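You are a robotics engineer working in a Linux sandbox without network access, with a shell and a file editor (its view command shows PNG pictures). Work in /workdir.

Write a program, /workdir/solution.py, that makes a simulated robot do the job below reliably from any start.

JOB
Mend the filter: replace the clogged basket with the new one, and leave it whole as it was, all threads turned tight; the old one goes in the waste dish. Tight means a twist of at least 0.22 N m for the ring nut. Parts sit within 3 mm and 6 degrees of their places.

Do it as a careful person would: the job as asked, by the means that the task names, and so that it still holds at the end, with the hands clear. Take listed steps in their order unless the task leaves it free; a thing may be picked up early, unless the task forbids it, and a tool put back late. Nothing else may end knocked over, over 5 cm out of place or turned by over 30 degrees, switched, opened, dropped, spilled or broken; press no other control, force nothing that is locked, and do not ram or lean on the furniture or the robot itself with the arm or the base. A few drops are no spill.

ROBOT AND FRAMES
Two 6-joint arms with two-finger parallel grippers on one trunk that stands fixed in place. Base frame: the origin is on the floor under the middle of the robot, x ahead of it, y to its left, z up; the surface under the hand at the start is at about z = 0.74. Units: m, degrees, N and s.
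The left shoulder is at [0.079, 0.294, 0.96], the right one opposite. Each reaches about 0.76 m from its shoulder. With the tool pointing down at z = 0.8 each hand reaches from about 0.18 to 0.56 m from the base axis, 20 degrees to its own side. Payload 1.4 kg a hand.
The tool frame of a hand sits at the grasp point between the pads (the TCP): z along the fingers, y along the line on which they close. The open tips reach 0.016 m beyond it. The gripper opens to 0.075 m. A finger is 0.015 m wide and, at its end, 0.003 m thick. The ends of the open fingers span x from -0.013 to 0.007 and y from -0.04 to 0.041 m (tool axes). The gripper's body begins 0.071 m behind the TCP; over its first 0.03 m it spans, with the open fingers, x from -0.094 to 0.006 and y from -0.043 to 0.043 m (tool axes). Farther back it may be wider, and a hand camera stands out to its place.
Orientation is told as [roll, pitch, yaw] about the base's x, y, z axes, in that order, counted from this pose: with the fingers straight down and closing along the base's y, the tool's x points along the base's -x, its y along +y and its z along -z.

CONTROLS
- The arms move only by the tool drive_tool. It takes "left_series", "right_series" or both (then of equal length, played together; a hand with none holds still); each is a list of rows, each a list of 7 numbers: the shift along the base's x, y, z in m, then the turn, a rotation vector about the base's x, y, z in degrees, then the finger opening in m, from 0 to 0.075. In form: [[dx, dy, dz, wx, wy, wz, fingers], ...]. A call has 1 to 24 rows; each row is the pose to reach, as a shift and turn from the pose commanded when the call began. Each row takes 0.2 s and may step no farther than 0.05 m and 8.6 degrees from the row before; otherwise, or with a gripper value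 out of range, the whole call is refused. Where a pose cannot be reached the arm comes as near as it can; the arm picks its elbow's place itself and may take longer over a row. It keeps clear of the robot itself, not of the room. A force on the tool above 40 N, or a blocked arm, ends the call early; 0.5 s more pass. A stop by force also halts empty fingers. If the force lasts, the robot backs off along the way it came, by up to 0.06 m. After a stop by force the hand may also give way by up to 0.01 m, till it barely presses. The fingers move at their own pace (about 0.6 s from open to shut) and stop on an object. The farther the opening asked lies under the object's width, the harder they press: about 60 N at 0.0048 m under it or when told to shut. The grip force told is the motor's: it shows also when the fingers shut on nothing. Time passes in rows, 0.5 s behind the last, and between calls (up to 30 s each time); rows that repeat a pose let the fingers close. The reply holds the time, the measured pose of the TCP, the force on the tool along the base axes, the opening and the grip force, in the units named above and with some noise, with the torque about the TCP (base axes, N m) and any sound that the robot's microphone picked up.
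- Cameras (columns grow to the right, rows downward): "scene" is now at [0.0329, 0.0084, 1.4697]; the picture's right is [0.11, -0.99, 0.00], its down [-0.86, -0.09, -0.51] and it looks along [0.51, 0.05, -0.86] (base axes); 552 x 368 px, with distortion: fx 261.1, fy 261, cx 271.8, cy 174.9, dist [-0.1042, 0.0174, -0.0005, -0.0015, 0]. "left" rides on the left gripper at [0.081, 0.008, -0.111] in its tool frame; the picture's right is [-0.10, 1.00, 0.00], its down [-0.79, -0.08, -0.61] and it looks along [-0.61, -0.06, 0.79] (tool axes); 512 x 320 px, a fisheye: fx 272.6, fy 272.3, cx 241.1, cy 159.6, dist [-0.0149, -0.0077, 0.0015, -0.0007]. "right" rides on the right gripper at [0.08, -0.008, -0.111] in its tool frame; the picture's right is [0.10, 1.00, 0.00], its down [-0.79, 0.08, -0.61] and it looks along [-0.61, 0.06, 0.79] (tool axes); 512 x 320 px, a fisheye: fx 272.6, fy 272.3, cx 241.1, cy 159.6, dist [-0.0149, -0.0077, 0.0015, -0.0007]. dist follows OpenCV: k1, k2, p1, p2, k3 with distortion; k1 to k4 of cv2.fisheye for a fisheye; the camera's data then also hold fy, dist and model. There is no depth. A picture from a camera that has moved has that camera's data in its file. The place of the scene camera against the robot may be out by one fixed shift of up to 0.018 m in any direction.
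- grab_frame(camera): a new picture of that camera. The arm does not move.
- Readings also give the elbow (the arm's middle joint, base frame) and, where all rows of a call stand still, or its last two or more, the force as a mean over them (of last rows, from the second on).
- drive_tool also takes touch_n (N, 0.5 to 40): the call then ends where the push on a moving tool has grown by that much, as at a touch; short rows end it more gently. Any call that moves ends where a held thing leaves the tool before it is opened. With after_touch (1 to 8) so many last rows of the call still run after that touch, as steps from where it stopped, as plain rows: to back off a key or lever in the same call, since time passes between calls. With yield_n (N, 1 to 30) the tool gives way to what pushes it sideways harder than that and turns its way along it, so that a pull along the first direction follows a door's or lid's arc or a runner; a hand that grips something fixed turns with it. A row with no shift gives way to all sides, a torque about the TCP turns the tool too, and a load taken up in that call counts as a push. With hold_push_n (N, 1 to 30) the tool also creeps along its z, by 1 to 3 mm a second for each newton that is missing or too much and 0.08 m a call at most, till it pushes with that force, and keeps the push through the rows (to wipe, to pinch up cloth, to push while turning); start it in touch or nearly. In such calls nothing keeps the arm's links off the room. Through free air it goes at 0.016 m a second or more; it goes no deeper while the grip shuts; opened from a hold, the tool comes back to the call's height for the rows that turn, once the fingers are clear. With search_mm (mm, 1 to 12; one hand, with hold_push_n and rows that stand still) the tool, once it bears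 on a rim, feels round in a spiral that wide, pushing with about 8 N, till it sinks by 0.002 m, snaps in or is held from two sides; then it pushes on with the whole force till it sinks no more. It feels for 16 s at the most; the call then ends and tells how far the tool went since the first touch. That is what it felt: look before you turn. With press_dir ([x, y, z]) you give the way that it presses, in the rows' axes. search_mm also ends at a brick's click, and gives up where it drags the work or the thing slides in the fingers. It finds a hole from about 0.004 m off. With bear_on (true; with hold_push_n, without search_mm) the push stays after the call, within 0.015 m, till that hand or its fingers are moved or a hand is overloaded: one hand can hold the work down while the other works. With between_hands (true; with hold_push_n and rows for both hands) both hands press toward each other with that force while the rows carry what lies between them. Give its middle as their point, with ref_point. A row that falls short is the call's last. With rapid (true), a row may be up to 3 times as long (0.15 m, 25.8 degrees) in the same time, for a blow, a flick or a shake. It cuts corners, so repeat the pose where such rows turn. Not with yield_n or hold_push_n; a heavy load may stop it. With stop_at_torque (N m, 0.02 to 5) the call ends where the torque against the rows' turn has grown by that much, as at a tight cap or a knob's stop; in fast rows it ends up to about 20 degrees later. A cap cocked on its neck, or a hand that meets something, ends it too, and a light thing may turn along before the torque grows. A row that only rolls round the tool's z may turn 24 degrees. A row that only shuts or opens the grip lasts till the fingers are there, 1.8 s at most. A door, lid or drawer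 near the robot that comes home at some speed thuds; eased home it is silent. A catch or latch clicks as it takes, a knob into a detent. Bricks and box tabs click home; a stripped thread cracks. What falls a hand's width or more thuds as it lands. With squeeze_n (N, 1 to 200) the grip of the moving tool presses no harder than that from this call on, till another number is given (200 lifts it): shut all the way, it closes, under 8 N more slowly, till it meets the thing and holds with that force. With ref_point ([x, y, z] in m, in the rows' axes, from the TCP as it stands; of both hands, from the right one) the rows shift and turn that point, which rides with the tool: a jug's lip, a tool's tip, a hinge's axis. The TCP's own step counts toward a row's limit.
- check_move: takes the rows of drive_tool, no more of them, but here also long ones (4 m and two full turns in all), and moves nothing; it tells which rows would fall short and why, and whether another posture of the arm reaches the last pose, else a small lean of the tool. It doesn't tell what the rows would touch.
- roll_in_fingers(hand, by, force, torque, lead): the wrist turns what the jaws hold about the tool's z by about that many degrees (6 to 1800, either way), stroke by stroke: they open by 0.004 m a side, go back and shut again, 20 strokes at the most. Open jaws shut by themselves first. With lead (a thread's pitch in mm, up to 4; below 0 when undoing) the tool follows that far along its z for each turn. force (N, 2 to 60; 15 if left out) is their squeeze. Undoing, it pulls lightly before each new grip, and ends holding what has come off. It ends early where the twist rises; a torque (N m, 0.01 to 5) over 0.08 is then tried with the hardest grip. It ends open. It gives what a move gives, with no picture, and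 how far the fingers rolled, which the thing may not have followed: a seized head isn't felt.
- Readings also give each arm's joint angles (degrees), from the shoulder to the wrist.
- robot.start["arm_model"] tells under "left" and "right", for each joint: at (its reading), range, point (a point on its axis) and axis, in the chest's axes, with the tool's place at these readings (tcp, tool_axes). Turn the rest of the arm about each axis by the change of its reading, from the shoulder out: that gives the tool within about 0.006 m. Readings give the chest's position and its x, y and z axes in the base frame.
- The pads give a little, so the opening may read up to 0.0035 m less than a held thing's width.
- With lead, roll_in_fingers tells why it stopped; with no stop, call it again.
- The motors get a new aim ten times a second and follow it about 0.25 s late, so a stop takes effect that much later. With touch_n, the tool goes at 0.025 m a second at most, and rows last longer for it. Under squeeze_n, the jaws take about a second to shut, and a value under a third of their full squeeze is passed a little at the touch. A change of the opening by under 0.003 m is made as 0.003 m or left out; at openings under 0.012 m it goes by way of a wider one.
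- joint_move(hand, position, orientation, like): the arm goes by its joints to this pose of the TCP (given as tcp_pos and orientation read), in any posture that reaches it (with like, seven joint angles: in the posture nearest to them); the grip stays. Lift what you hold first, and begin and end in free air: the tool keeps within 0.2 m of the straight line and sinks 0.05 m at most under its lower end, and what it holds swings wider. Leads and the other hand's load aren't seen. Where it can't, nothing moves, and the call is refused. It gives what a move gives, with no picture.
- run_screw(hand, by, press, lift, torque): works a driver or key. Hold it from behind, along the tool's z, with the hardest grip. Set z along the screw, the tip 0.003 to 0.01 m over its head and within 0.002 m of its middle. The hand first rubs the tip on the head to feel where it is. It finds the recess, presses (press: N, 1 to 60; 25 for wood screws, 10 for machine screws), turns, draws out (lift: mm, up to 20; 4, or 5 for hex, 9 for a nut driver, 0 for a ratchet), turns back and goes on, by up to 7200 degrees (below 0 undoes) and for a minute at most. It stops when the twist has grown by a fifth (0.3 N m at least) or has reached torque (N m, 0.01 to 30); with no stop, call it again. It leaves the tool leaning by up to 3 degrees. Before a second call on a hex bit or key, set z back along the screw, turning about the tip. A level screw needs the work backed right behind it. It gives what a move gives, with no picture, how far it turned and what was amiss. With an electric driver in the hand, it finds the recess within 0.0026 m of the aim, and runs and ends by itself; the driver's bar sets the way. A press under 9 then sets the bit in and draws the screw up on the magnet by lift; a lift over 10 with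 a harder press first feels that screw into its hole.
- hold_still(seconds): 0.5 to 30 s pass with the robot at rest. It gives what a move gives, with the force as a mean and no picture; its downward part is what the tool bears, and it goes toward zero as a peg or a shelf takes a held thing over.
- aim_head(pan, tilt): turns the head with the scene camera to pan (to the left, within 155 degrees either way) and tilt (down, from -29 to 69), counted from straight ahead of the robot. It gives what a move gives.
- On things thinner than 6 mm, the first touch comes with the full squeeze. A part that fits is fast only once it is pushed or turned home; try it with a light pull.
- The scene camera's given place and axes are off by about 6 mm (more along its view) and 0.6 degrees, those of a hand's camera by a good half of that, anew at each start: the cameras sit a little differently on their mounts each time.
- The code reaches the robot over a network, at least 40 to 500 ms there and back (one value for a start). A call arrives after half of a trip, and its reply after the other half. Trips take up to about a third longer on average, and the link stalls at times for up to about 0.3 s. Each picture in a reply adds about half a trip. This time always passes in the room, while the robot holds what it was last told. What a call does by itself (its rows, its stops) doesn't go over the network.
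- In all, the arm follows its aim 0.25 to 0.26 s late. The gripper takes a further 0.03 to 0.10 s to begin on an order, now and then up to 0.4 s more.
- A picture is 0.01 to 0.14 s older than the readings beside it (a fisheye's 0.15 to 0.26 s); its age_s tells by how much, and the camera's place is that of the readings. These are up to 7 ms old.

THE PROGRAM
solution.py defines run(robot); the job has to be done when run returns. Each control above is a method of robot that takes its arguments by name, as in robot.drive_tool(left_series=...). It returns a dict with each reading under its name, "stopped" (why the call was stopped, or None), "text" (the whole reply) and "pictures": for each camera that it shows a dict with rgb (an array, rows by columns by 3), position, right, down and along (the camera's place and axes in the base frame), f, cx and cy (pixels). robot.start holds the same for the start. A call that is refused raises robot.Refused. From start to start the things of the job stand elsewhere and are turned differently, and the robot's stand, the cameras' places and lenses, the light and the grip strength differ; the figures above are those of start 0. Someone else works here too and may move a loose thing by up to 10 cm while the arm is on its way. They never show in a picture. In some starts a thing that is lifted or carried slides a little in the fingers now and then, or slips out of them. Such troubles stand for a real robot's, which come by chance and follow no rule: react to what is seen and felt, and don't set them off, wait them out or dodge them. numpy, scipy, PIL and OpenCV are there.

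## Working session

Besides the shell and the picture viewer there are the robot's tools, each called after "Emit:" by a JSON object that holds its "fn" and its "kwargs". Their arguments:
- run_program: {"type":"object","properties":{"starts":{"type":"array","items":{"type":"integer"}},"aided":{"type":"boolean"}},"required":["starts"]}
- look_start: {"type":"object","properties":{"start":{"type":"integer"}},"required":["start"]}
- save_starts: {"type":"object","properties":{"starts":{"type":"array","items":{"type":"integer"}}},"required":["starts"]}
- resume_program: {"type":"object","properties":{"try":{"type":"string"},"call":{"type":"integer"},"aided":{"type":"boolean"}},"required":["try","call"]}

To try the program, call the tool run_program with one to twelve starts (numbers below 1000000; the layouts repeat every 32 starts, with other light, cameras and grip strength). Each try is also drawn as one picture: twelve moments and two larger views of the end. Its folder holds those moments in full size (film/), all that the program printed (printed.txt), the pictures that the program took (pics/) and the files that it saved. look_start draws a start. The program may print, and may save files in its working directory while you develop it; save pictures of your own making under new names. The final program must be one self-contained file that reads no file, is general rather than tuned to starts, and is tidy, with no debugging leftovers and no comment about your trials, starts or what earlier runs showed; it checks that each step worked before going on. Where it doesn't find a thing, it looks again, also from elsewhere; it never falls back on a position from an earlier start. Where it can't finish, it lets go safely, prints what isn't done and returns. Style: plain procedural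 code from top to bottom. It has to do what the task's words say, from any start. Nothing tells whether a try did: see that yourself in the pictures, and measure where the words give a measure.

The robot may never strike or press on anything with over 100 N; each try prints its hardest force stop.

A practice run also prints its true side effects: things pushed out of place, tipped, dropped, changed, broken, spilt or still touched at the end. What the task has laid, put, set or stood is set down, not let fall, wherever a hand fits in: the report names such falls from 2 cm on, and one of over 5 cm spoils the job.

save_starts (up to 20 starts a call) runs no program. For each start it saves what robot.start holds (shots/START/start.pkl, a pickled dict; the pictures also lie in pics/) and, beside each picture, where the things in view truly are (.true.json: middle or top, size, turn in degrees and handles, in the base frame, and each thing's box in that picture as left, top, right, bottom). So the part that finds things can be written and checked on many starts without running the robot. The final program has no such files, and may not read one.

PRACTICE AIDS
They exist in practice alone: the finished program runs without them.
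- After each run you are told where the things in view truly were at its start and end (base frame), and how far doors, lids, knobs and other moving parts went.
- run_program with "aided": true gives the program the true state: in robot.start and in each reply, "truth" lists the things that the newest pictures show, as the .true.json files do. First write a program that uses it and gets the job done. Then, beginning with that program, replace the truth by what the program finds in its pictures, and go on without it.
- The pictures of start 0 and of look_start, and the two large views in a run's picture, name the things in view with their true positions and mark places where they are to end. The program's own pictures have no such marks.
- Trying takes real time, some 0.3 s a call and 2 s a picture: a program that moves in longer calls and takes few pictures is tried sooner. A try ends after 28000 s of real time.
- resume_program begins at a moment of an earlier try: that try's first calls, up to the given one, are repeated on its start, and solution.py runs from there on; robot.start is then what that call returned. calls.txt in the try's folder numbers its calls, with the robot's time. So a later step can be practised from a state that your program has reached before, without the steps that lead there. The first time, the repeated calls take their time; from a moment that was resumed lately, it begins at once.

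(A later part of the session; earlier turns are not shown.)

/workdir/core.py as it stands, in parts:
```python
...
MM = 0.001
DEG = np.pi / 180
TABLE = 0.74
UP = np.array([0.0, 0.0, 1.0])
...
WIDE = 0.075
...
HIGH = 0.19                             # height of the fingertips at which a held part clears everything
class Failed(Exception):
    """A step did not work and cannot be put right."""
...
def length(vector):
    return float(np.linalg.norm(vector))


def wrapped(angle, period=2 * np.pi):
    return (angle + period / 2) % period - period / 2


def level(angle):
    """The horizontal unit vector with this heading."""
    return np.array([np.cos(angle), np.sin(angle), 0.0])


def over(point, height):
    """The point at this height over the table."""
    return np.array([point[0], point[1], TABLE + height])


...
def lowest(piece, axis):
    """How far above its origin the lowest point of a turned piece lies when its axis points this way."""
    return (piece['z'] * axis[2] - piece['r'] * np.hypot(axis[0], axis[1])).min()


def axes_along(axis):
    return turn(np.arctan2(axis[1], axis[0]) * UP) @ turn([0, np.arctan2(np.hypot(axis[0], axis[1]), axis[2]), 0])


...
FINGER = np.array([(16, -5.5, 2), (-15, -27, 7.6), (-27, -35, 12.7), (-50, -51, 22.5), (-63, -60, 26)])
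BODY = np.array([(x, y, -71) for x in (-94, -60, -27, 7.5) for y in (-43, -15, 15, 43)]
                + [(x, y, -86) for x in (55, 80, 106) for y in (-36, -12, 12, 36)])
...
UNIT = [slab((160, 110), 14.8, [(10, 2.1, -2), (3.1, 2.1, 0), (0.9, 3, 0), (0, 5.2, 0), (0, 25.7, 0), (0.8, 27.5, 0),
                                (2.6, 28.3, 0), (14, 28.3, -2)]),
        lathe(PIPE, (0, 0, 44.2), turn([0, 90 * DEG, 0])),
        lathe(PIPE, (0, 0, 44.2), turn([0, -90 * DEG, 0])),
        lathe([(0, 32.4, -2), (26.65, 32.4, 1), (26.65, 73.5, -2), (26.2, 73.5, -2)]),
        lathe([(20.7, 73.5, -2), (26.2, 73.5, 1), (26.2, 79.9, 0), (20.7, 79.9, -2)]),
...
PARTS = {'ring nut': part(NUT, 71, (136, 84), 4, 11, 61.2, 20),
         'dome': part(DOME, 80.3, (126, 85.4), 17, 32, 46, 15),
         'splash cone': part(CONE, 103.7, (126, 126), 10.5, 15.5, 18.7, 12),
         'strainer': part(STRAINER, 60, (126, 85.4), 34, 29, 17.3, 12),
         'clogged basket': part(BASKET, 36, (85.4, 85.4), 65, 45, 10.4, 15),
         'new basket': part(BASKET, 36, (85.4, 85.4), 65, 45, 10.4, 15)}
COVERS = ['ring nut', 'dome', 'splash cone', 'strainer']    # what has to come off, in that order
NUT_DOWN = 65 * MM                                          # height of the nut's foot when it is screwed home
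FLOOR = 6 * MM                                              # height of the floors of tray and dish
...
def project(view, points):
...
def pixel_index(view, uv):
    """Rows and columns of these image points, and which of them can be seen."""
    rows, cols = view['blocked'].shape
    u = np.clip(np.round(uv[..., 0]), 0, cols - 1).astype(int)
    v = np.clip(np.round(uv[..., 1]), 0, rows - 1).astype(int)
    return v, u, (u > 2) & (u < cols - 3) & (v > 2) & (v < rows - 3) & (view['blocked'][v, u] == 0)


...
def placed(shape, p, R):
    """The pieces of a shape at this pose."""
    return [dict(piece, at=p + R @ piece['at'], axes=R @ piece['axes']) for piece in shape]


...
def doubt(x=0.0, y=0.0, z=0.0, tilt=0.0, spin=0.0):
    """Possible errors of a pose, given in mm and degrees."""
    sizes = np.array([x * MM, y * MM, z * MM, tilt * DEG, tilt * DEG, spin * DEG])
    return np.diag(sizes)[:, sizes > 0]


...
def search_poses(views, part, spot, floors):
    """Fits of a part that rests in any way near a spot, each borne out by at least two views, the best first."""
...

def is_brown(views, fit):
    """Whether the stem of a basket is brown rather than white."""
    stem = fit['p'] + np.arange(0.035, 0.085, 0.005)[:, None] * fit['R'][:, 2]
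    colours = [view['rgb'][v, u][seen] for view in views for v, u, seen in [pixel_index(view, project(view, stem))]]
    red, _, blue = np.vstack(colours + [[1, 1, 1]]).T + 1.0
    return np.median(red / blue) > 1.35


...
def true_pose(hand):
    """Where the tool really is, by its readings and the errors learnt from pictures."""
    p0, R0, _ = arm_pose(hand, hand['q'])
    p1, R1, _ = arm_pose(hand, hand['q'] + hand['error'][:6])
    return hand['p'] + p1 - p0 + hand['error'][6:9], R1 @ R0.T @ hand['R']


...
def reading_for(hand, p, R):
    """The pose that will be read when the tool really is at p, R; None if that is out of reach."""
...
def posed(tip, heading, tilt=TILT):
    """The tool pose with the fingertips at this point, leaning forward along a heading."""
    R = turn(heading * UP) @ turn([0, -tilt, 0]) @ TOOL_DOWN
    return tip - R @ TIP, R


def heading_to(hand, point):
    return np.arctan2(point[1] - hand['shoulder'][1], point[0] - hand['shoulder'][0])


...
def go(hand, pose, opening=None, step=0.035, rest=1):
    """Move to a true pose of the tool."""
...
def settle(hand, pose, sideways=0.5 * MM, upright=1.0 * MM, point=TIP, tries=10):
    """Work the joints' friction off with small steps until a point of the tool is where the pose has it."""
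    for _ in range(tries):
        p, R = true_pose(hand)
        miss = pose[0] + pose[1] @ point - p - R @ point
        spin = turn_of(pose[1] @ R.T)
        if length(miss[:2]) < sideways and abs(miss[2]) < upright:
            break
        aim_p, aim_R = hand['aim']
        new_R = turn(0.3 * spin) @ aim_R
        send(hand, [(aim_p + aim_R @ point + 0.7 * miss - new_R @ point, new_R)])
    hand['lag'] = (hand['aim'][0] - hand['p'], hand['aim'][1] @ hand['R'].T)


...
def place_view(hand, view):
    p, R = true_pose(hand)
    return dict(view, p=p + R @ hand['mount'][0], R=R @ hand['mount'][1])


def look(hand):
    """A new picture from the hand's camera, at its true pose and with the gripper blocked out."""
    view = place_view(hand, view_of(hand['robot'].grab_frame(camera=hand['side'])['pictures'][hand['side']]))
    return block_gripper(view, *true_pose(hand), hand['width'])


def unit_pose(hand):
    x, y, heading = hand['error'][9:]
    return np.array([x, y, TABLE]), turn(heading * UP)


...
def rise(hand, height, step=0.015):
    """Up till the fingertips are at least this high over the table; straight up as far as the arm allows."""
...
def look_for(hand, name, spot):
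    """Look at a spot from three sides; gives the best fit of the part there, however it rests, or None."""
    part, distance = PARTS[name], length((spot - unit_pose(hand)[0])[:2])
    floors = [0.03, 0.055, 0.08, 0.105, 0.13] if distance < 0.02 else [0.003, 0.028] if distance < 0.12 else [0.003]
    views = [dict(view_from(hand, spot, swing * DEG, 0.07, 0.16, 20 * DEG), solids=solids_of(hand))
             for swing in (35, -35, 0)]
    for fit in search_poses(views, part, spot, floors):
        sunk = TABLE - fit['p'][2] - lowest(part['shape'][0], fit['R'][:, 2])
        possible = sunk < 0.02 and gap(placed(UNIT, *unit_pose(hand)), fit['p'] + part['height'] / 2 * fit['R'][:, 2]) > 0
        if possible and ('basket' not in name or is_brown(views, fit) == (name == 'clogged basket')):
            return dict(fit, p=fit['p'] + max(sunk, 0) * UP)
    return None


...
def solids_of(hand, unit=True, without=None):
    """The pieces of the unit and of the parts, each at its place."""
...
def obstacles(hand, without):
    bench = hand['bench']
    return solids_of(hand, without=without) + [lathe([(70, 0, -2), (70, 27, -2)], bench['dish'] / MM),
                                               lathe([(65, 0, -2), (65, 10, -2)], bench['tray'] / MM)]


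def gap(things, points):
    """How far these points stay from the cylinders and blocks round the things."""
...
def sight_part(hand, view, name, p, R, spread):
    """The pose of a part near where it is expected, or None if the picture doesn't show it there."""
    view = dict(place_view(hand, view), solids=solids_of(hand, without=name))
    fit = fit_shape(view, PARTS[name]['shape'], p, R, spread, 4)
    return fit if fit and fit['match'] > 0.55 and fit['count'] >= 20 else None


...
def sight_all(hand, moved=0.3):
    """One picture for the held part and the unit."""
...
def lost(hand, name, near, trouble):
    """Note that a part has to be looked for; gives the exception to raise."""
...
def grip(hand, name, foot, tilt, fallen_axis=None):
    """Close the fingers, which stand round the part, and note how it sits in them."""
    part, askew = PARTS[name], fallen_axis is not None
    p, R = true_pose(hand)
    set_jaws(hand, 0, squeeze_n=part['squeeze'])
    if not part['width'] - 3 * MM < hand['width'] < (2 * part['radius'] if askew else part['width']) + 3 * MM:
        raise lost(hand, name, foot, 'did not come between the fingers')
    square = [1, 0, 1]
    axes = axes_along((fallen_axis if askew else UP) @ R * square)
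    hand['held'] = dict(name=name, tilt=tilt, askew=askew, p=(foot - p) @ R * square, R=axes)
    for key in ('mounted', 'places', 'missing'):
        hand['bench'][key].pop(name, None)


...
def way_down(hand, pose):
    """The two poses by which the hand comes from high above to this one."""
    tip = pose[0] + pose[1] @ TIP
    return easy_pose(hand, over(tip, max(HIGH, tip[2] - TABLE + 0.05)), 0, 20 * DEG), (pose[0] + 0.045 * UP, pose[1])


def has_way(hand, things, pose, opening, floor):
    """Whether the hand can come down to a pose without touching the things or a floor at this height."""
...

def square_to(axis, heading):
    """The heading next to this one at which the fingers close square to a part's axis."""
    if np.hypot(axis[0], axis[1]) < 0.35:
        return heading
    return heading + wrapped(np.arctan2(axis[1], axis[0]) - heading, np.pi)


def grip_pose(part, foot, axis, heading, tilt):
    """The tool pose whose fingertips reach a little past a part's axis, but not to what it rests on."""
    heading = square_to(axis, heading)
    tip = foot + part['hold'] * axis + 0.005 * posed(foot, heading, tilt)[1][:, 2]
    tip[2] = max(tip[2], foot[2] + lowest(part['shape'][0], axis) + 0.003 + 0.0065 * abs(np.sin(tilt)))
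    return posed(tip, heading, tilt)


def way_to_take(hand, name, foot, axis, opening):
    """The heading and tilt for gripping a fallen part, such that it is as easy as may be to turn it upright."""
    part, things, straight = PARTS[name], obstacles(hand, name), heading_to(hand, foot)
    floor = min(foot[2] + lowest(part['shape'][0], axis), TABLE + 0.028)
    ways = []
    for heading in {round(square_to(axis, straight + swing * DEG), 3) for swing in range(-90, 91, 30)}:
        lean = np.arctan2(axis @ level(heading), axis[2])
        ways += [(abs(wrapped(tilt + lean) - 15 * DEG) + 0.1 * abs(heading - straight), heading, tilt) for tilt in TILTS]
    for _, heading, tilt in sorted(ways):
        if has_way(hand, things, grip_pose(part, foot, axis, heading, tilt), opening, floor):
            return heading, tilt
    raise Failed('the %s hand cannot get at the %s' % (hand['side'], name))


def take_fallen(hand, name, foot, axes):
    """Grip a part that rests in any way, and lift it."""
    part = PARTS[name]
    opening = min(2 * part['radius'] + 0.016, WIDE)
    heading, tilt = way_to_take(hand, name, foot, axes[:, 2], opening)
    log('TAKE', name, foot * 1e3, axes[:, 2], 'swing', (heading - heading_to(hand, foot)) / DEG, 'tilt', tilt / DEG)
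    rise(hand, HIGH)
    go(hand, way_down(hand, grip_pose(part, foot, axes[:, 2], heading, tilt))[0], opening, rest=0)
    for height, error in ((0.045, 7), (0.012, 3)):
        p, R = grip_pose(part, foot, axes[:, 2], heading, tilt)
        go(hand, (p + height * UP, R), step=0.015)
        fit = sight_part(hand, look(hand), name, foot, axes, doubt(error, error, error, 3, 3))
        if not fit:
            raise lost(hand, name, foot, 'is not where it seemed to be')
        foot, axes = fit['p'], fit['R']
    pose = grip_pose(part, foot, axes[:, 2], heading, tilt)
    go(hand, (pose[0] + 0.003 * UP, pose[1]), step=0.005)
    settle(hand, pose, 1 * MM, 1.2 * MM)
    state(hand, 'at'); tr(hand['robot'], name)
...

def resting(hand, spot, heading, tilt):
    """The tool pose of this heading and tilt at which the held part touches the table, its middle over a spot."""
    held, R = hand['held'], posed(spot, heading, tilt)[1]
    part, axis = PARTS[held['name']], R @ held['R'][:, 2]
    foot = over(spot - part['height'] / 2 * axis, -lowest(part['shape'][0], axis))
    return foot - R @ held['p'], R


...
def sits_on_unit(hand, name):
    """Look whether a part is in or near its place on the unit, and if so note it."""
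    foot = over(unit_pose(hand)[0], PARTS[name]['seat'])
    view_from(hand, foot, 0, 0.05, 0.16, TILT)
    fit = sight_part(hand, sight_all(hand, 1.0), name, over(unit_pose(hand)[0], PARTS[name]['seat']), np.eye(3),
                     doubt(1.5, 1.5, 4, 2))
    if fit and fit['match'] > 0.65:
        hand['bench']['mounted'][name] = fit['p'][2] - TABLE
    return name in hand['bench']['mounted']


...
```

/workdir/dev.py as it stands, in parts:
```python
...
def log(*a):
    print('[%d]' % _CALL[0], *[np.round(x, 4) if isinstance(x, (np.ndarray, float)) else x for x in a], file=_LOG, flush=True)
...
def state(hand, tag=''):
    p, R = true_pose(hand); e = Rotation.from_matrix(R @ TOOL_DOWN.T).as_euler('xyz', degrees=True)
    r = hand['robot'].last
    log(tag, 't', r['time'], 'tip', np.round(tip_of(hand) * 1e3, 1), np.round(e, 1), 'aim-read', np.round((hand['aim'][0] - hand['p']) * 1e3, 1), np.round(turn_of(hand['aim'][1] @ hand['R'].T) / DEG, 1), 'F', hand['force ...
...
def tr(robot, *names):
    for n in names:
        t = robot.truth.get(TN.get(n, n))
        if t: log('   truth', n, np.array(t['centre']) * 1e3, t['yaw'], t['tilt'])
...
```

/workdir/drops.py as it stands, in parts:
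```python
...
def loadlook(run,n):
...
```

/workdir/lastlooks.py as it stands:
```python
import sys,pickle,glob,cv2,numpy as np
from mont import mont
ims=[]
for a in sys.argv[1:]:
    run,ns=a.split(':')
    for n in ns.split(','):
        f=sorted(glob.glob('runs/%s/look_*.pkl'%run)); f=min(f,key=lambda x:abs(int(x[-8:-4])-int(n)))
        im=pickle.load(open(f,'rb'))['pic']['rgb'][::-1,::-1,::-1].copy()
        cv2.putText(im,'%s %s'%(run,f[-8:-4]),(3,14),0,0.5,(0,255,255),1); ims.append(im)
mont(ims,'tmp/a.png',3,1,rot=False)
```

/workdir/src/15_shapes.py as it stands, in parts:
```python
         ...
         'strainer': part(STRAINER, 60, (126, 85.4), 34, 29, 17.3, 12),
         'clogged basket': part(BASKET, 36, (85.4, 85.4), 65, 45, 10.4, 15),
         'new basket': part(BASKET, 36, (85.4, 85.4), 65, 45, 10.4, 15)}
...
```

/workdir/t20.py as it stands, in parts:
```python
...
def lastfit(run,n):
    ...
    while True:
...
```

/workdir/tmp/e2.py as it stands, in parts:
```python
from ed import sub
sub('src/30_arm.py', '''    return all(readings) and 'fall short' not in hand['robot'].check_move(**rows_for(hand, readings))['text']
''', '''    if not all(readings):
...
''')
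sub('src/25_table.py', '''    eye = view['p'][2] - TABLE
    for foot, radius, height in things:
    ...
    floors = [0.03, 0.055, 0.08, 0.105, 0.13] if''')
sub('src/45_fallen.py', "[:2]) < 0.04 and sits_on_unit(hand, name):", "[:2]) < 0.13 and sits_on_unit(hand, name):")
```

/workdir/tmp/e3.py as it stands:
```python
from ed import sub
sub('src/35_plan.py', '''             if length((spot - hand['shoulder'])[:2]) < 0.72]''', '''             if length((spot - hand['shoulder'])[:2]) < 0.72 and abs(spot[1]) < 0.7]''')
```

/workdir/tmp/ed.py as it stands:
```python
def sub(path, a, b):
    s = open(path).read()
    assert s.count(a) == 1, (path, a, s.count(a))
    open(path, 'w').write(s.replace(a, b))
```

View /workdir/tmp/a.png

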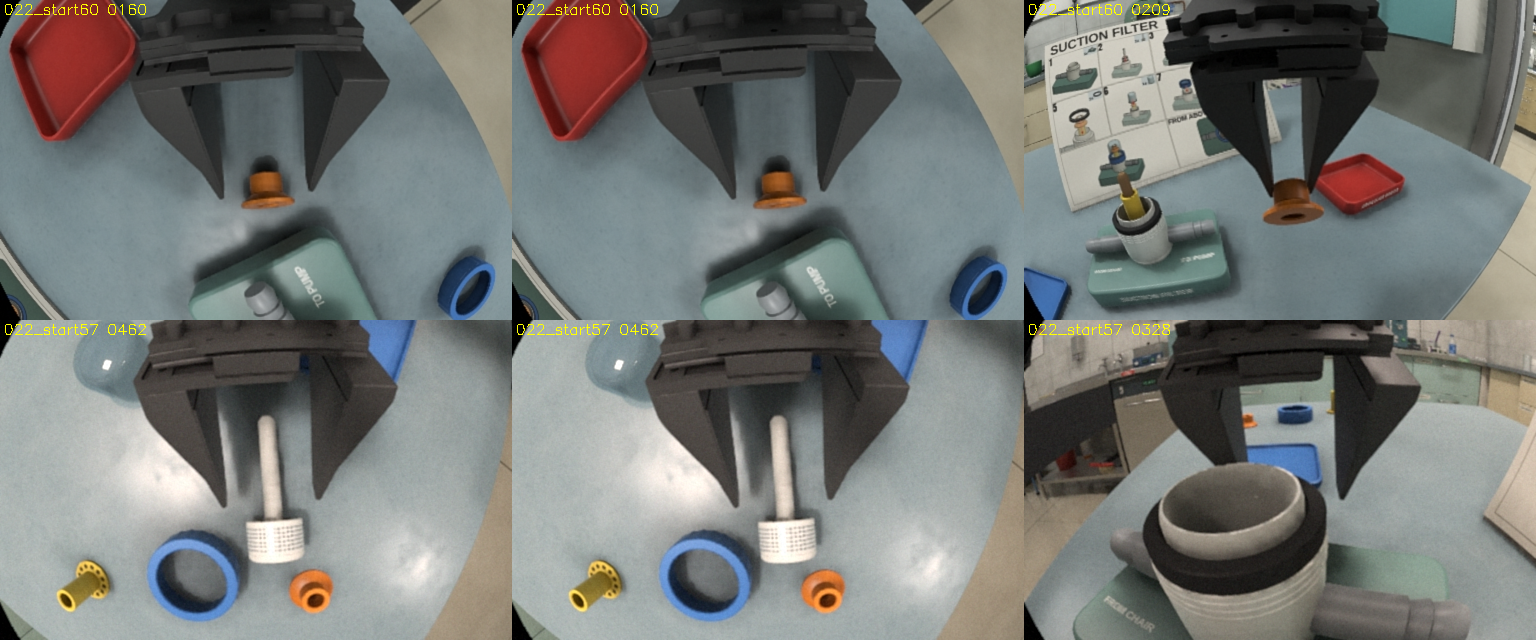

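```bash
cd /workdir && cat > tmp/e4.py <<'EOF'
from ed import sub
sub('src/15_shapes.py', "BODY = np.array([(x, y, -71) for x in (-94, -60, -27, 7.5) for y in (-43, -15, 15, 43)]",
    "BODY = np.array([(x, y, z) for x, z in ((-102, -58), (-60, -71), (-27, -71), (7.5, -71)) for y in (-43, -15, 15, 43)]")
sub('src/15_shapes.py', "NUT_DOWN = 65", "WARM = {'splash cone': True, 'strainer': True, 'clogged basket': True, 'new basket': False}\nNUT_DOWN = 65")
sub('src/30_arm.py', "        if length(miss[:2]) < sideways and abs(miss[2]) < upright:\n",
    "        if length(miss[:2]) < sideways and abs(miss[2]) < upright or length(hand['aim'][0] - hand['p']) > 0.028:\n")
sub('src/25_table.py', '''def is_brown(views, fit):
    """Whether the stem of a basket is brown rather than white."""
    stem = fit['p'] + np.arange(0.035, 0.085, 0.005)[:, None] * fit['R'][:, 2]
    colours = [view['rgb'][v, u][seen] for view in views for v, u, seen in [pixel_index(view, project(view, stem))]]
    red, _, blue = np.vstack(colours + [[1, 1, 1]]).T + 1.0
    return np.median(red / blue) > 1.35
''', '''def colour_fits(views, name, fit):
    """Whether the stem of a fitted part is brown, yellow or orange just if it should be."""
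    stem = fit['p'] + np.linspace(0.5, 0.95, 10)[:, None] * PARTS[name]['height'] * fit['R'][:, 2]
    colours = [view['rgb'][v, u][seen] for view in views for v, u, seen in [pixel_index(view, project(view, stem))]]
    red, _, blue = np.vstack(colours + [[1, 1, 1]]).T + 1.0
    return name not in WARM or WARM[name] == (np.median(red / blue) > 1.35)
''')
sub('src/35_plan.py', '''        possible = sunk < 0.02 and gap(placed(UNIT, *unit_pose(hand)), fit['p'] + part['height'] / 2 * fit['R'][:, 2]) > 0
        if possible and ('basket' not in name or is_brown(views, fit) == (name == 'clogged basket')):
''', '''        middle = fit['p'] + part['height'] / 2 * fit['R'][:, 2]
        if sunk < 0.02 and gap(others, middle) > 0 and colour_fits(views, name, fit):
''')
sub('src/35_plan.py', '''    for fit in search_poses(views, part, spot, floors):
''', '''    others = [piece for piece in solids_of(hand) if piece['at'][2] < TABLE + 0.05]
    for fit in search_poses(views, part, spot, floors):
''')
s = open('src/45_fallen.py').read()
a, b = s.index('def square_to'), s.index('def resting')
s = s[:a] + '''def grip_pose(part, foot, axis, heading, tilt):
    """The tool pose whose fingertips reach a little past a part's axis, but not to what it rests on."""
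    tip = foot + part['hold'] * axis + 0.005 * posed(foot, heading, tilt)[1][:, 2]
    tip[2] = max(tip[2], foot[2] + lowest(part['shape'][0], axis) + 0.003 + 0.0065 * abs(np.sin(tilt)))
    return posed(tip, heading, tilt)


def way_to_take(hand, name, foot, axis):
    """The heading, tilt and opening for gripping a fallen part, such that it is as easy as may be to turn it upright."""
    part, things = PARTS[name], obstacles(hand, name)
    floor = min(foot[2] + lowest(part['shape'][0], axis), TABLE + 0.028)
    ways = []
    for swing in np.arange(-130, 131, 10) * DEG:
        heading = heading_to(hand, foot) + swing
        lean, skew = np.arctan2(axis @ level(heading), axis[2]), abs(axis @ level(heading + 90 * DEG))
        openings = {min(size, WIDE) for size in (2 * part['radius'] + 0.016, part['width'] + 0.018 + 0.02 * skew)}
        if skew < (0.7 if part['width'] < 0.02 else 0.15):
            ways += [(abs(wrapped(tilt + lean) - 15 * DEG) + 0.1 * abs(swing) + 2 * skew - 10 * opening, heading, tilt, opening)
                     for tilt in TILTS for opening in openings]
    for _, heading, tilt, opening in sorted(ways):
        if has_way(hand, things, grip_pose(part, foot, axis, heading, tilt), opening, floor):
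            return heading, tilt, opening
    raise Failed('the %s hand cannot get at the %s' % (hand['side'], name))


def take_fallen(hand, name, foot, axes):
    """Grip a part that rests in any way, and lift it."""
    part = PARTS[name]
    heading, tilt, opening = way_to_take(hand, name, foot, axes[:, 2])
    log('TAKE', name, foot * 1e3, axes[:, 2], 'swing', (heading - heading_to(hand, foot)) / DEG, 'tilt', tilt / DEG, 'skew', axes[:, 2] @ level(heading + 90 * DEG), 'open', opening * 1e3)
    rise(hand, HIGH)
    go(hand, way_down(hand, grip_pose(part, foot, axes[:, 2], heading, tilt))[0], opening, rest=0)
    for height, error in ((0.045, 7), (0.014, 3)):
        p, R = grip_pose(part, foot, axes[:, 2], heading, tilt)
        go(hand, (p + height * UP, R), step=0.015)
        fit = sight_part(hand, look(hand), name, foot, axes, doubt(error, error, error, 3, 3))
        if fit:
            foot, axes = fit['p'], fit['R']
        elif height > 0.04:
            raise lost(hand, name, foot, 'is not where it seemed to be')
    pose = grip_pose(part, foot, axes[:, 2], heading, tilt)
    go(hand, (pose[0] + 0.003 * UP, pose[1]), step=0.005)
    settle(hand, pose, 1 * MM, 1.2 * MM)
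    state(hand, 'at'); tr(hand['robot'], name)
    grip(hand, name, foot, tilt, axes[:, 2])
    state(hand, 'gripped')
    p, R = true_pose(hand)
    go(hand, (p + 0.02 * (UP + max(axes[2, 2], 0) * axes[:, 2]), R), step=0.005, rest=0)


''' + s[b:]
open('src/45_fallen.py', 'w').write(s)
sub('src/45_fallen.py', '''    fit = sight_part(hand, sight_all(hand, 1.0), name, over(unit_pose(hand)[0], PARTS[name]['seat']), np.eye(3),
                     doubt(1.5, 1.5, 4, 2))
    if fit and fit['match'] > 0.65:
''', '''    view = place_view(hand, sight_all(hand, 1.0))
    fit = sight_part(hand, view, name, over(unit_pose(hand)[0], PARTS[name]['seat']), np.eye(3), doubt(1.5, 1.5, 4, 2))
    if fit and fit['match'] > 0.65 and colour_fits([view], name, fit):
''')
sub('src/40_handling.py', '''    square = [1, 0, 1]
    axes = axes_along((fallen_axis if askew else UP) @ R * square)
    hand['held'] = dict(name=name, tilt=tilt, askew=askew, p=(foot - p) @ R * square, R=axes)
''', '''    axis, square = fallen_axis if askew else UP, [1, 0, 1]
    axes = axes_along(axis @ R * square)
    foot = (foot + part['hold'] * axis - p) @ R * square - part['hold'] * axes[:, 2]
    hand['held'] = dict(name=name, tilt=tilt, askew=askew, p=foot, R=axes)
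''')
EOF
PYTHONPATH=tmp python3 tmp/e4.py && ./mk exp16.py && cat > t21.py <<'EOF'
import sys,pickle,time
from drops import *
import core
from t20b import lastfit
core.can_take=lambda h,poses: all(reading_for(h,*p) for p in poses)
for run,n,name in (('runs/022_start54',190,'strainer'),('runs/022_start59',179,'clogged basket'),('runs/022_start57',199,'clogged basket'),('runs/022_start57',233,'clogged basket'),('runs/022_start57',321,'new basket'),('runs/022_start57',379,'new basket'),('runs/022_start57',419,'new basket'),('runs/022_start60',153,'splash cone'),('runs/021_start52',111,'ring nut'),('runs/021_start52',152,'ring nut')):
    v,h,T=loadlook(run,n); fit=lastfit(run,n); part=PARTS[name]; foot,axis=fit['p'],fit['R'][:,2]
    foot=foot+max(TABLE-foot[2]-lowest(part['shape'][0],axis),0)*UP; t0=time.time()
    try:
        hd,tilt,op=way_to_take(h,name,foot,axis); print(run,name,'swing %.0f tilt %.0f open %.0f skew %.2f upright at %.0f'%((hd-heading_to(h,foot))/DEG,tilt/DEG,op*1e3,axis@level(hd+90*DEG),wrapped(tilt+np.arctan2(axis@level(hd),axis[2]))/DEG),'%.1fs'%(time.time()-t0))
    except Failed as e: print(run,e,time.time()-t0)
EOF
sed -n '1,9p' t20.py > t20b.py; python3 t21.py
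```

```text
runs/022_start54 strainer swing -40 tilt 14 open 50 skew -0.18 upright at -88 0.1s
runs/022_start59 clogged basket swing -120 tilt -34 open 30 skew -0.08 upright at 66 0.0s
runs/022_start57 clogged basket swing 70 tilt 2 open 50 skew -0.08 upright at 103 0.6s
runs/022_start57 clogged basket swing -100 tilt -34 open 50 skew 0.06 upright at 68 0.0s
runs/022_start57 new basket swing 90 tilt 42 open 50 skew -0.14 upright at -29 0.1s
runs/022_start57 new basket swing -100 tilt 2 open 50 skew 0.03 upright at -99 1.2s
runs/022_start57 new basket swing 90 tilt -14 open 50 skew 0.04 upright at 89 0.0s
runs/022_start60 splash cone swing -100 tilt -34 open 48 skew -0.03 upright at 75 0.0s
runs/021_start52 ring nut swing 80 tilt -34 open 75 skew -0.01 upright at 146 0.1s
runs/021_start52 ring nut swing -90 tilt -42 open 75 skew -0.05 upright at 48 0.0s
```

```bash
cd /workdir && cat > tmp/e5.py <<'EOF'
from ed import sub
sub('src/15_shapes.py', """BODY = np.array([(x, y, z) for x, z in ((-102, -58), (-60, -71), (-27, -71), (7.5, -71)) for y in (-43, -15, 15, 43)]
                + [(x, y, -86) for x in (55, 80, 106) for y in (-36, -12, 12, 36)])""",
"""BODY = np.array([(x, y, -58 if x < -100 else -68) for x in np.linspace(-102, 7.5, 6) for y in np.linspace(-43, 43, 5)]
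                + [(x, y, -86) for x in np.linspace(40, 106, 4) for y in np.linspace(-36, 36, 4)])""")
s=open('src/15_shapes.py').read().replace("(85.4, 85.4), 65, 45,","(85.4, 85.4), 65, 55,"); open('src/15_shapes.py','w').write(s)
EOF
PYTHONPATH=tmp python3 tmp/e5.py && ./mk exp16.py && python3 t21.py | cut -c10-
```

```text
start54 strainer swing -40 tilt 14 open 50 skew -0.18 upright at -88 0.1s
start59 clogged basket swing -120 tilt -34 open 50 skew -0.08 upright at 66 0.0s
start57 clogged basket swing 70 tilt 6 open 50 skew -0.08 upright at 107 0.7s
start57 clogged basket swing -100 tilt -30 open 50 skew 0.06 upright at 72 0.0s
start57 new basket swing 90 tilt 38 open 50 skew -0.14 upright at -33 0.1s
start57 new basket swing 70 tilt 18 open 50 skew 0.14 upright at 119 1.0s
start57 new basket swing 90 tilt -10 open 50 skew 0.04 upright at 93 0.0s
start60 splash cone swing -100 tilt -34 open 48 skew -0.03 upright at 75 0.0s
start52 ring nut swing 80 tilt -34 open 75 skew -0.01 upright at 146 0.1s
start52 ring nut swing -90 tilt -42 open 75 skew -0.05 upright at 48 0.0s
```

Emit:
{"fn": "run_program", "kwargs": {"starts": [54,59,62,63,64,65,66,67], "aided": true}}

```text
start 54: the program ran to its end; ended at 417 s after 192 calls; force stops 0; side effects: none; picture: runs/023_start54/film.png
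truly, at the start (base frame, m): suction filter unit middle [0.44, 0.203, 0.783], turned -128.0 degrees; new basket middle [0.559, 0.345, 0.791], turned -17.0 degrees; coarse strainer middle [0.44, 0.203, 0.822], turned -128.0 degrees; splash cone middle [0.44, 0.203, 0.853], turned -128.0 degrees; filter dome middle [0.44, 0.203, 0.848], turned -128.0 degrees; ring nut middle [0.44, 0.203, 0.816], turned -128.0 degrees; waste dish top [0.538, -0.122, 0.746], turned -125.0 degrees; blue spares tray middle [0.577, 0.377, 0.745], turned -94.0 degrees; waste dish middle [0.538, -0.122, 0.753], turned -125.0 degrees
truly, at the end (base frame, m): suction filter unit middle [0.44, 0.203, 0.783], turned -128.0 degrees; new basket middle [0.559, 0.345, 0.791], turned -17.0 degrees; coarse strainer middle [0.514, 0.168, 0.753], turned 62.0 degrees; splash cone middle [0.417, 0.003, 0.75], turned -153.0 degrees; seal ring middle [0.44, 0.204, 0.817], turned -128.0 degrees; filter dome middle [0.433, 0.398, 0.767], turned -98.0 degrees; ring nut middle [0.47, 0.508, 0.751], turned -29.0 degrees; clogged basket middle [0.44, 0.204, 0.821], turned -128.0 degrees; waste dish top [0.538, -0.122, 0.746], turned -125.0 degrees; blue spares tray middle [0.577, 0.377, 0.745], turned -94.0 degrees
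Trying again: the strainer slipped out of the fingers.
Trying again: the strainer is not where it seemed to be.
Stopped: the left hand cannot get at the strainer. Still to do: open the filter, change the baskets, put the filter together, tighten the ring nut.

start 59: the program ran to its end; ended at 578 s after 267 calls; force stops 0; side effects: sf clogged on the floor; sf clogged was dropped, not set down; picture: runs/023_start59/film.png
truly, at the start (base frame, m): suction filter unit middle [0.488, 0.117, 0.783], turned -54.0 degrees; new basket middle [0.463, 0.294, 0.791], turned -55.0 degrees; coarse strainer middle [0.488, 0.117, 0.822], turned -54.0 degrees; splash cone middle [0.488, 0.117, 0.853], turned -54.0 degrees; filter dome middle [0.488, 0.117, 0.848], turned -54.0 degrees; ring nut middle [0.488, 0.117, 0.816], turned -54.0 degrees; waste dish top [0.452, -0.137, 0.746], turned -88.0 degrees; waste dish middle [0.452, -0.137, 0.753], turned -88.0 degrees; blue spares tray middle [0.444, 0.324, 0.745], turned -69.0 degrees
truly, at the end (base frame, m): suction filter unit middle [0.488, 0.117, 0.783], turned -54.0 degrees; new basket middle [0.463, 0.294, 0.791], turned -55.0 degrees; coarse strainer middle [0.335, 0.071, 0.762], turned -63.0 degrees; splash cone middle [0.377, -0.012, 0.75], turned -68.0 degrees; seal ring middle [0.488, 0.117, 0.817], turned -54.0 degrees; filter dome middle [0.367, 0.482, 0.767], turned 0.0 degrees; ring nut middle [0.463, 0.516, 0.751], turned 61.0 degrees; clogged basket middle [0.282, 0.207, 0.013], turned 173.0 degrees; waste dish top [0.452, -0.137, 0.746], turned -88.0 degrees; blue spares tray middle [0.444, 0.324, 0.745], turned -69.0 degrees; waste dish middle [0.452, -0.137, 0.753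], turned -88.0 degrees
Trying again: the clogged basket slipped out of the fingers.
Trying again: the clogged basket slipped out of the fingers.
Stopped: the clogged basket is not to be found. Still to do: change the baskets, put the filter together, tighten the ring nut.

start 62: the program ran to its end; ended at 506 s after 426 calls; force stops 0; side effects: none; picture: runs/023_start62/film.png
truly, at the start (base frame, m): suction filter unit middle [0.489, 0.089, 0.783], turned -48.0 degrees; new basket middle [0.484, 0.361, 0.791], turned -105.0 degrees; coarse strainer middle [0.489, 0.089, 0.822], turned -48.0 degrees; splash cone middle [0.489, 0.089, 0.853], turned -48.0 degrees; filter dome middle [0.489, 0.089, 0.848], turned -48.0 degrees; ring nut middle [0.489, 0.089, 0.816], turned -48.0 degrees; waste dish top [0.556, -0.131, 0.746], turned -59.0 degrees; waste dish middle [0.556, -0.131, 0.753], turned -59.0 degrees; blue spares tray middle [0.471, 0.345, 0.745], turned -107.0 degrees
truly, at the end (base frame, m): suction filter unit middle [0.489, 0.089, 0.783], turned -48.0 degrees; new basket middle [0.484, 0.361, 0.791], turned -105.0 degrees; coarse strainer middle [0.489, 0.089, 0.822], turned -48.0 degrees; splash cone middle [0.489, 0.089, 0.853], turned -48.0 degrees; seal ring middle [0.489, 0.089, 0.817], turned -48.0 degrees; filter dome middle [0.459, 0.226, 0.767], turned -134.0 degrees; ring nut middle [0.429, 0.514, 0.751], turned 42.0 degrees; clogged basket middle [0.489, 0.089, 0.821], turned -48.0 degrees; waste dish top [0.556, -0.131, 0.746], turned -59.0 degrees; blue spares tray middle [0.471, 0.345, 0.745], turned -107.0 degrees
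Trying again: the ring nut slipped out of the fingers.
Trying again: the dome slipped out of the fingers.
Stopped: there is no room for the dome. Still to do: open the filter, change the baskets, put the filter together, tighten the ring nut.

start 63: the program ran to its end; ended at 1031 s after 605 calls; force stops 0; side effects: none; picture: runs/023_start63/film.png
truly, at the start (base frame, m): suction filter unit middle [0.477, 0.079, 0.783], turned -88.0 degrees; new basket middle [0.44, 0.364, 0.791], turned -62.0 degrees; coarse strainer middle [0.477, 0.079, 0.822], turned -88.0 degrees; splash cone middle [0.477, 0.079, 0.853], turned -88.0 degrees; filter dome middle [0.477, 0.079, 0.848], turned -88.0 degrees; ring nut middle [0.477, 0.079, 0.816], turned -88.0 degrees; waste dish top [0.526, -0.167, 0.746], turned -113.0 degrees; waste dish middle [0.526, -0.167, 0.753], turned -113.0 degrees; blue spares tray middle [0.471, 0.342, 0.745], turned -87.0 degrees
truly, at the end (base frame, m): suction filter unit middle [0.477, 0.079, 0.783], turned -88.0 degrees; new basket middle [0.478, 0.079, 0.821], turned 171.0 degrees; coarse strainer middle [0.478, 0.079, 0.822], turned -93.0 degrees; splash cone middle [0.478, 0.079, 0.853], turned -95.0 degrees; filter dome middle [0.477, 0.079, 0.848], turned -88.0 degrees; ring nut middle [0.477, 0.079, 0.816], turned 20.0 degrees; clogged basket middle [0.524, -0.172, 0.791], turned -125.0 degrees; waste dish top [0.526, -0.167, 0.746], turned -113.0 degrees; blue spares tray middle [0.471, 0.342, 0.745], turned -87.0 degrees
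Trying again: the ring nut slipped out of the fingers.
Trying again: the new basket slipped out of the fingers.
The filter is mended.

start 64: the program ran to its end; ended at 432 s after 258 calls; force stops 0; side effects: none; picture: runs/023_start64/film.png
truly, at the start (base frame, m): suction filter unit middle [0.409, 0.139, 0.783], turned -46.0 degrees; new basket middle [0.471, 0.313, 0.791], turned -157.0 degrees; coarse strainer middle [0.409, 0.139, 0.822], turned -46.0 degrees; splash cone middle [0.409, 0.139, 0.853], turned -46.0 degrees; filter dome middle [0.409, 0.139, 0.848], turned -46.0 degrees; ring nut middle [0.409, 0.139, 0.816], turned -46.0 degrees; waste dish top [0.424, -0.124, 0.746], turned -69.0 degrees; waste dish middle [0.424, -0.124, 0.753], turned -69.0 degrees; blue spares tray middle [0.451, 0.345, 0.745], turned -112.0 degrees; suction filter leaflet middle [0.718, 0.105, 0.873], turned -71.0 degrees
truly, at the end (base frame, m): suction filter unit middle [0.409, 0.139, 0.783], turned -46.0 degrees; new basket middle [0.409, 0.139, 0.821], turned 177.0 degrees; coarse strainer middle [0.533, 0.283, 0.753], turned -149.0 degrees; splash cone middle [0.347, -0.013, 0.75], turned -70.0 degrees; seal ring middle [0.409, 0.139, 0.817], turned -46.0 degrees; filter dome middle [0.376, 0.48, 0.767], turned 9.0 degrees; ring nut middle [0.462, 0.53, 0.751], turned 150.0 degrees; clogged basket middle [0.423, -0.126, 0.791], turned -70.0 degrees; waste dish top [0.424, -0.124, 0.746], turned -69.0 degrees; blue spares tray middle [0.451, 0.345, 0.745], turned -112.0 degrees
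Trying again: the strainer slipped out of the fingers.
Stopped: the left hand cannot get at the strainer. Still to do: put the filter together, tighten the ring nut.

start 65: the program ran to its end; ended at 1229 s after 634 calls; force stops 0; side effects: none; picture: runs/023_start65/film.png
truly, at the start (base frame, m): suction filter unit middle [0.491, 0.118, 0.783], turned -87.0 degrees; new basket middle [0.49, 0.356, 0.791], turned -34.0 degrees; splash cone middle [0.491, 0.118, 0.853], turned -87.0 degrees; filter dome middle [0.491, 0.118, 0.848], turned -87.0 degrees; ring nut middle [0.491, 0.118, 0.816], turned -87.0 degrees; waste dish top [0.43, -0.169, 0.746], turned -113.0 degrees; waste dish middle [0.43, -0.169, 0.753], turned -113.0 degrees; blue spares tray middle [0.509, 0.333, 0.745], turned -78.0 degrees
truly, at the end (base frame, m): suction filter unit middle [0.491, 0.118, 0.783], turned -87.0 degrees; new basket middle [0.491, 0.118, 0.821], turned -66.0 degrees; coarse strainer middle [0.491, 0.118, 0.822], turned -90.0 degrees; splash cone middle [0.491, 0.118, 0.853], turned -88.0 degrees; filter dome middle [0.491, 0.118, 0.848], turned -87.0 degrees; ring nut middle [0.491, 0.118, 0.816], turned -29.0 degrees; clogged basket middle [0.429, -0.171, 0.791], turned -145.0 degrees; waste dish top [0.43, -0.169, 0.746], turned -113.0 degrees; blue spares tray middle [0.509, 0.333, 0.745], turned -78.0 degrees; waste dish middle [0.43, -0.169, 0.753], turned -113.0 degrees
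Trying again: the clogged basket slipped out of the fingers.
Trying again: the splash cone slipped out of the fingers.
The filter is mended.

start 66: the program ran to its end; ended at 1186 s after 697 calls; force stops 0; side effects: none; picture: runs/023_start66/film.png
truly, at the start (base frame, m): suction filter unit middle [0.516, 0.087, 0.783], turned -98.0 degrees; new basket middle [0.497, 0.242, 0.791], turned 138.0 degrees; splash cone middle [0.516, 0.087, 0.853], turned -98.0 degrees; filter dome middle [0.516, 0.087, 0.848], turned -98.0 degrees; ring nut middle [0.516, 0.087, 0.816], turned -98.0 degrees; waste dish top [0.439, -0.194, 0.746], turned -87.0 degrees; waste dish middle [0.439, -0.194, 0.753], turned -87.0 degrees; blue spares tray middle [0.518, 0.272, 0.745], turned -100.0 degrees
truly, at the end (base frame, m): suction filter unit middle [0.515, 0.087, 0.783], turned -99.0 degrees; new basket middle [0.516, 0.087, 0.821], turned -42.0 degrees; coarse strainer middle [0.516, 0.087, 0.822], turned 91.0 degrees; splash cone middle [0.516, 0.087, 0.853], turned -95.0 degrees; filter dome middle [0.515, 0.087, 0.848], turned -99.0 degrees; ring nut middle [0.515, 0.087, 0.816], turned 32.0 degrees; clogged basket middle [0.435, -0.195, 0.791], turned -144.0 degrees; waste dish top [0.439, -0.194, 0.746], turned -87.0 degrees; blue spares tray middle [0.518, 0.272, 0.745], turned -100.0 degrees; waste dish middle [0.439, -0.194, 0.753], turned -87.0 degrees
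Trying again: the strainer slipped out of the fingers.
Trying again: the new basket slipped out of the fingers.
Trying again: the ring nut is not where it was.
The filter is mended.

start 67: the program ran to its end; ended at 925 s after 589 calls; force stops 0; side effects: none; picture: runs/023_start67/film.png
truly, at the start (base frame, m): suction filter unit middle [0.502, 0.03, 0.783], turned -98.0 degrees; new basket middle [0.576, 0.269, 0.791], turned 18.0 degrees; coarse strainer middle [0.502, 0.03, 0.822], turned -98.0 degrees; splash cone middle [0.502, 0.03, 0.853], turned -98.0 degrees; filter dome middle [0.502, 0.03, 0.848], turned -98.0 degrees; ring nut middle [0.502, 0.03, 0.816], turned -98.0 degrees; waste dish top [0.565, -0.226, 0.746], turned -112.0 degrees; waste dish middle [0.565, -0.226, 0.753], turned -112.0 degrees; blue spares tray middle [0.557, 0.27, 0.745], turned -86.0 degrees
truly, at the end (base frame, m): suction filter unit middle [0.502, 0.03, 0.783], turned -98.0 degrees; new basket middle [0.502, 0.029, 0.821], turned -11.0 degrees; coarse strainer middle [0.502, 0.029, 0.822], turned -99.0 degrees; splash cone middle [0.502, 0.029, 0.853], turned -118.0 degrees; seal ring middle [0.502, 0.03, 0.817], turned -98.0 degrees; filter dome middle [0.502, 0.03, 0.848], turned -98.0 degrees; ring nut middle [0.502, 0.03, 0.816], turned 100.0 degrees; clogged basket middle [0.565, -0.229, 0.791], turned -134.0 degrees; waste dish top [0.565, -0.226, 0.746], turned -112.0 degrees; blue spares tray middle [0.557, 0.27, 0.745], turned -86.0 degrees
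Trying again: the splash cone slipped out of the fingers.
Trying again: the ring nut slipped out of the fingers.
The filter is mended.
```

```bash
cd /workdir; for s in 54 59 62 64; do echo "=== $s"; ./lg 023_start$s | grep -v changes | head -24; done; grep -E "\] (at|gripped|down) " runs/023_start59/log.txt | cut -c1-200; grep -c check runs/023_start6[24]/log.txt; grep check runs/023_start62/log.txt | cut -d' ' -f4- | sed -E 's/[0-9.]+/N/g' | sort | uniq -c | sort -rn | head -5
```

```text
=== 54
[2] PLAN [('strainer', 0), ('splash cone', 1)]
[160] DROP strainer [506 109 885]
[161] AGAIN the strainer slipped out of the fingers
[172] poses [507. 110.] 2 7.5s sc 56 match 0.75 tilt 104 [521. 168. 745.] | alt sc 45 match 0.69 tilt 65 [516. 167. 750.]
[172] FOUND strainer [521 167 753] tilt 103 match 0.74
[173] TAKE strainer [538 156 758] [-0.81 0.53 -0.23] swing -50.0 tilt 14.0 skew -0.53 open 46.02
[177] AGAIN the strainer is not where it seemed to be
[187] poses [539. 156.] 2 7.8s sc 60 match 0.78 tilt 104 [516. 167. 750.] | alt sc 40 match 0.68 tilt 125 [517. 166. 750.]
[187] FOUND strainer [516 166 753] tilt 104 match 0.77
[187] FAILED the left hand cannot get at the strainer
=== 59
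[2] PLAN [('new basket', 0), ('clogged basket', 0)]
[184] DROP clogged basket [378 -15.09 872]
[185] AGAIN the clogged basket slipped out of the fingers
[193] poses [378. -16.] 1 12.1s sc 14 match 0.56 tilt 30 [375. -18. 752.] | alt sc 7 match 0.54 tilt 107 [368. -3. 736.]
[202] poses [329. 21.] 1 12.4s sc 128 match 0.90 tilt 101 [316. 21. 754.] | alt sc 55 match 0.66 tilt 81 [313. 20. 753.]
[202] FOUND clogged basket [315 20.89 753] tilt 100 match 0.90
[210] TAKE clogged basket [358 30.43 762] [-0.95 -0.21 -0.18] swing -130 tilt -22.0 skew 0.07 open 50.2
[221] STOP stopped in row 14 (left hand): the held thing left the tool; the commanded pose is now the measured one
[221] AGAIN the clogged basket slipped out of the fingers
[230] poses [357. 27.] 1 12.4s sc 0 match 0.50 tilt 45 [364. -9. 761.] | alt sc -0 match 0.50 tilt 14 [330. 69. 768.]
[239] poses [490. 114.] 5 59.1s sc 26 match 0.67 tilt 129 [491. 95. 810.] | alt sc 12 match 0.55 tilt 119 [483. 84. 814.]
[245] poses [465. 557.] 1 12.6s sc 12 match 0.59 tilt 129 [475. 517. 757.] | alt sc 9 match 0.56 tilt 140 [476. 506. 763.]
[253] poses [357. 27.] 1 13.8s sc 17 match 0.55 tilt 56 [422. 71. 788.] | alt sc -0 match 0.50 tilt 36 [366. -18. 763.]
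[262] poses [490. 114.] 5 34.1s sc 26 match 0.71 tilt 124 [499. 133. 808.] | alt sc 24 match 0.56 tilt 52 [472. 84. 851.]
[262] FAILED the clogged basket is not to be found
=== 62
[2] PLAN [('ring nut', 0), ('dome', 0)]
[98] DROP ring nut [531 209 892]
[99] AGAIN the ring nut slipped out of the fingers
[107] poses [532. 210.] 1 7.4s sc 134 match 0.86 tilt 179 [515. 191. 749.] | alt sc 59 match 0.70 tilt 8 [516. 191. 748.]
[107] FOUND ring nut [515 190 751] tilt 179 match 0.85
[108] TAKE ring nut [515 190 762] [ 0.01 0.00 -0.99] swing 80.0 tilt -30.0 skew -0.01 open 75.0
[130] STAND ring nut [423 509 740. ] swing -90.0 tilt 46.0 of 146
[148] poses [424. 510.] 1 8.1s sc 107 match 0.84 tilt 90 [411. 506. 769.] | alt sc 103 match 0.84 tilt 90 [410. 506. 769.]
[148] FOUND ring nut [410 506 771] tilt 90.31 match 0.84
[149] TAKE ring nut [404 515 771] [ 0.52 -0.84 -0.00] swing -90.0 tilt -42.0 skew -0.00 open 75.0
[163] STAND ring nut [423 509 740. ] swing 0.0 tilt 42.0 of 50.30
[181] poses [424. 510.] 1 7.0s sc 135 match 0.98 tilt 0 [431. 512. 749.] | alt sc 70 match 0.69 tilt 171 [431. 512. 747.]
[181] FOUND ring nut [430 511 751] tilt 0.45 match 0.97
[193] DROP dome [564 205 883]
[194] AGAIN the dome slipped out of the fingers
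[202] poses [565. 205.] 1 9.1s sc 20 match 0.58 tilt 6 [601. 232. 758.] | alt sc 18 match 0.55 tilt 178 [588. 233. 767.]
[211] poses [584. 236.] 1 9.0s sc 31 match 0.59 tilt 179 [587. 233. 768.] | alt sc 9 match 0.53 tilt 135 [603. 235. 777.]
[217] poses [489. 86.] 5 38.7s sc 33 match 0.71 tilt 173 [490. 81. 789.] | alt sc -2 match 0.49 tilt 148 [488. 81. 815.]
[217] FOUND dome [586 232 768] tilt 178 match 0.59
[219] TAKE dome [586 232 796] [ 0.02 0.01 -0.99] swing 110 tilt -38.0 skew -0.02 open 68.3
[328] FAILED there is no room for the dome
=== 64
[2] PLAN [('ring nut', 1), ('strainer', 1)]
[232] DROP strainer [450 223 884]
[233] AGAIN the strainer slipped out of the fingers
[244] poses [450. 224.] 2 8.2s sc 33 match 0.65 tilt 103 [524. 283. 758.] | alt sc 0 match 0.50 tilt 105 [508. 282. 772.]
[253] poses [524. 281.] 1 5.8s sc 108 match 0.96 tilt 101 [534. 285. 749.] | alt sc 12 match 0.55 tilt 77 [533. 280. 760.]
[253] FOUND strainer [533 284 753] tilt 101 match 0.95
[253] FAILED the left hand cannot get at the strainer
[218] at t 394.8 tip [308.5  14.7 751.2] [   0.2   22.1 -171.8] aim-read [-1.1  1.6  0.5] [ 0.2  0.2 -0.2] F [0.3 0.  0. ] T [ 0.02  0.04 -0.03] w 0.0507 0.1
[219] gripped t 398.4 tip [308.4  16.2 749.9] [-1.000e-01  2.220e+01 -1.721e+02] aim-read [-0.9  0.2  1.8] [-0.1  0.2 -0.1] F [0.  0.4 0.4] T [-0.01  0.01  0.02] w 0.0101 12.6
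runs/023_start62/log.txt:186
runs/023_start64/log.txt:0
     90 check left hand would fall short: row N, N, N, N, N (row N: joint N at its end (N is at the shoulder); short by N
     53 check left hand would fall short: row N, N, N, N, N, N (row N: joint N at its end (N is at the shoulder); short by N
     20 check left hand would fall short: row N, N, N, N (row N: joint N at its end (N is at the shoulder); short by N m
     18 check left hand would fall short: row N, N, N, N, N, N, N (row N: joint N at its end (N is at the shoulder); short b
      4 check left hand would fall short: row N, N, N, N, N, N, N, N (row N: joint N at its end (N is at the shoulder); shor
```

```bash
cd /workdir && grep -E "^\[(21[7-9]|22[0-9]|23[0-9])\]" runs/023_start62/log.txt | grep -v poses | cut -c1-220 | head -24; python3 lastlooks.py 023_start62:207,209,211 023_start62:223,225,240 023_start54:168,172,177 023_start64:249,251,253 023_start59:214,216,224; grep -A3 -E "^\[22[01]\]" runs/023_start59/text.txt | cut -c1-200
```

```text
[217] FOUND dome [586.7538 232.7152 768.4016] tilt 178.5301 match 0.59
[217]    truth dome [583. 233. 772.] -33.0 165
[218]   check left hand would fall short: row 3 (row 3: joint 4 at its end (1 is at the shoulder); short by 0.086 m and 68.0
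[219] TAKE dome [586.1734 232.2965 796.2924] [ 0.0208  0.015  -0.9997] swing 110.0 tilt -38.0 skew -0.0236 open 68.3
[223]   fit 1 match 0.82 n 96 |z| 0.8 d [2.5 4.5 0.4] [-0.5 -0.7 -0. ]
[225]   fit 1 match 0.83 n 112 |z| 0.6 d [-0.7  0.5 -1. ] [-1.4 -0.3 -0. ]
[231] at t 457.8 tip [589.5 233.7 759.7] [1.000e-01 3.800e+01 1.029e+02] aim-read [0.9 3.1 2.4] [ 0.1 -0.  -0.2] F [-1.  -1.4  0.1] T [ 0.   -0.02 -0.02] w 0.069 0.1
[231]    truth dome [583. 233. 772.] -33.0 165
[232] gripped t 460.6 tip [591.3 234.2 762.9] [-1.000e-01  3.800e+01  1.027e+02] aim-read [-0.9  2.6 -0.8] [ 0.   0.1 -0.1] F [ 0.8 -0.1  0.1] T [ 0.03  0.   -0.03] w 0.0462 14.5
[235]   fit 1 match 0.79 n 93 |z| 3.1 d [-0.5 -0.7 -2.9] [ 0.2 -0.1 -0. ]
[235]   fit 1 match 0.79 n 93 |z| 1.1 d [-0.5 -0.7 -3.2] [-0.2 -0.2  0. ]
[236]   check left hand would fall short: row 1, 2, 3, 4, 5 (row 1: joint 4 at its end (1 is at the shoulder); short by 0.02
[237]   check left hand would fall short: row 1, 2, 3, 4, 5 (row 1: joint 4 at its end (1 is at the shoulder); short by 0.02
[238]   check left hand would fall short: row 1, 2, 3, 4, 5 (row 1: joint 4 at its end (1 is at the shoulder); short by 0.02
[239]   check left hand would fall short: row 1, 2, 3, 4, 5 (row 1: joint 4 at its end (1 is at the shoulder); short by 0.02
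[220] drive_tool {} [5] 
time: 400.0
left_tcp_pos: [0.2958, 0.0127, 0.7894]
left_orientation: [1.7, 25.4, -169.2]
--
[221] drive_tool {} [22] 
time: 403.4
left_tcp_pos: [0.295, 0.0128, 0.89]
left_orientation: [1.2, 25.3, -169.6]
```

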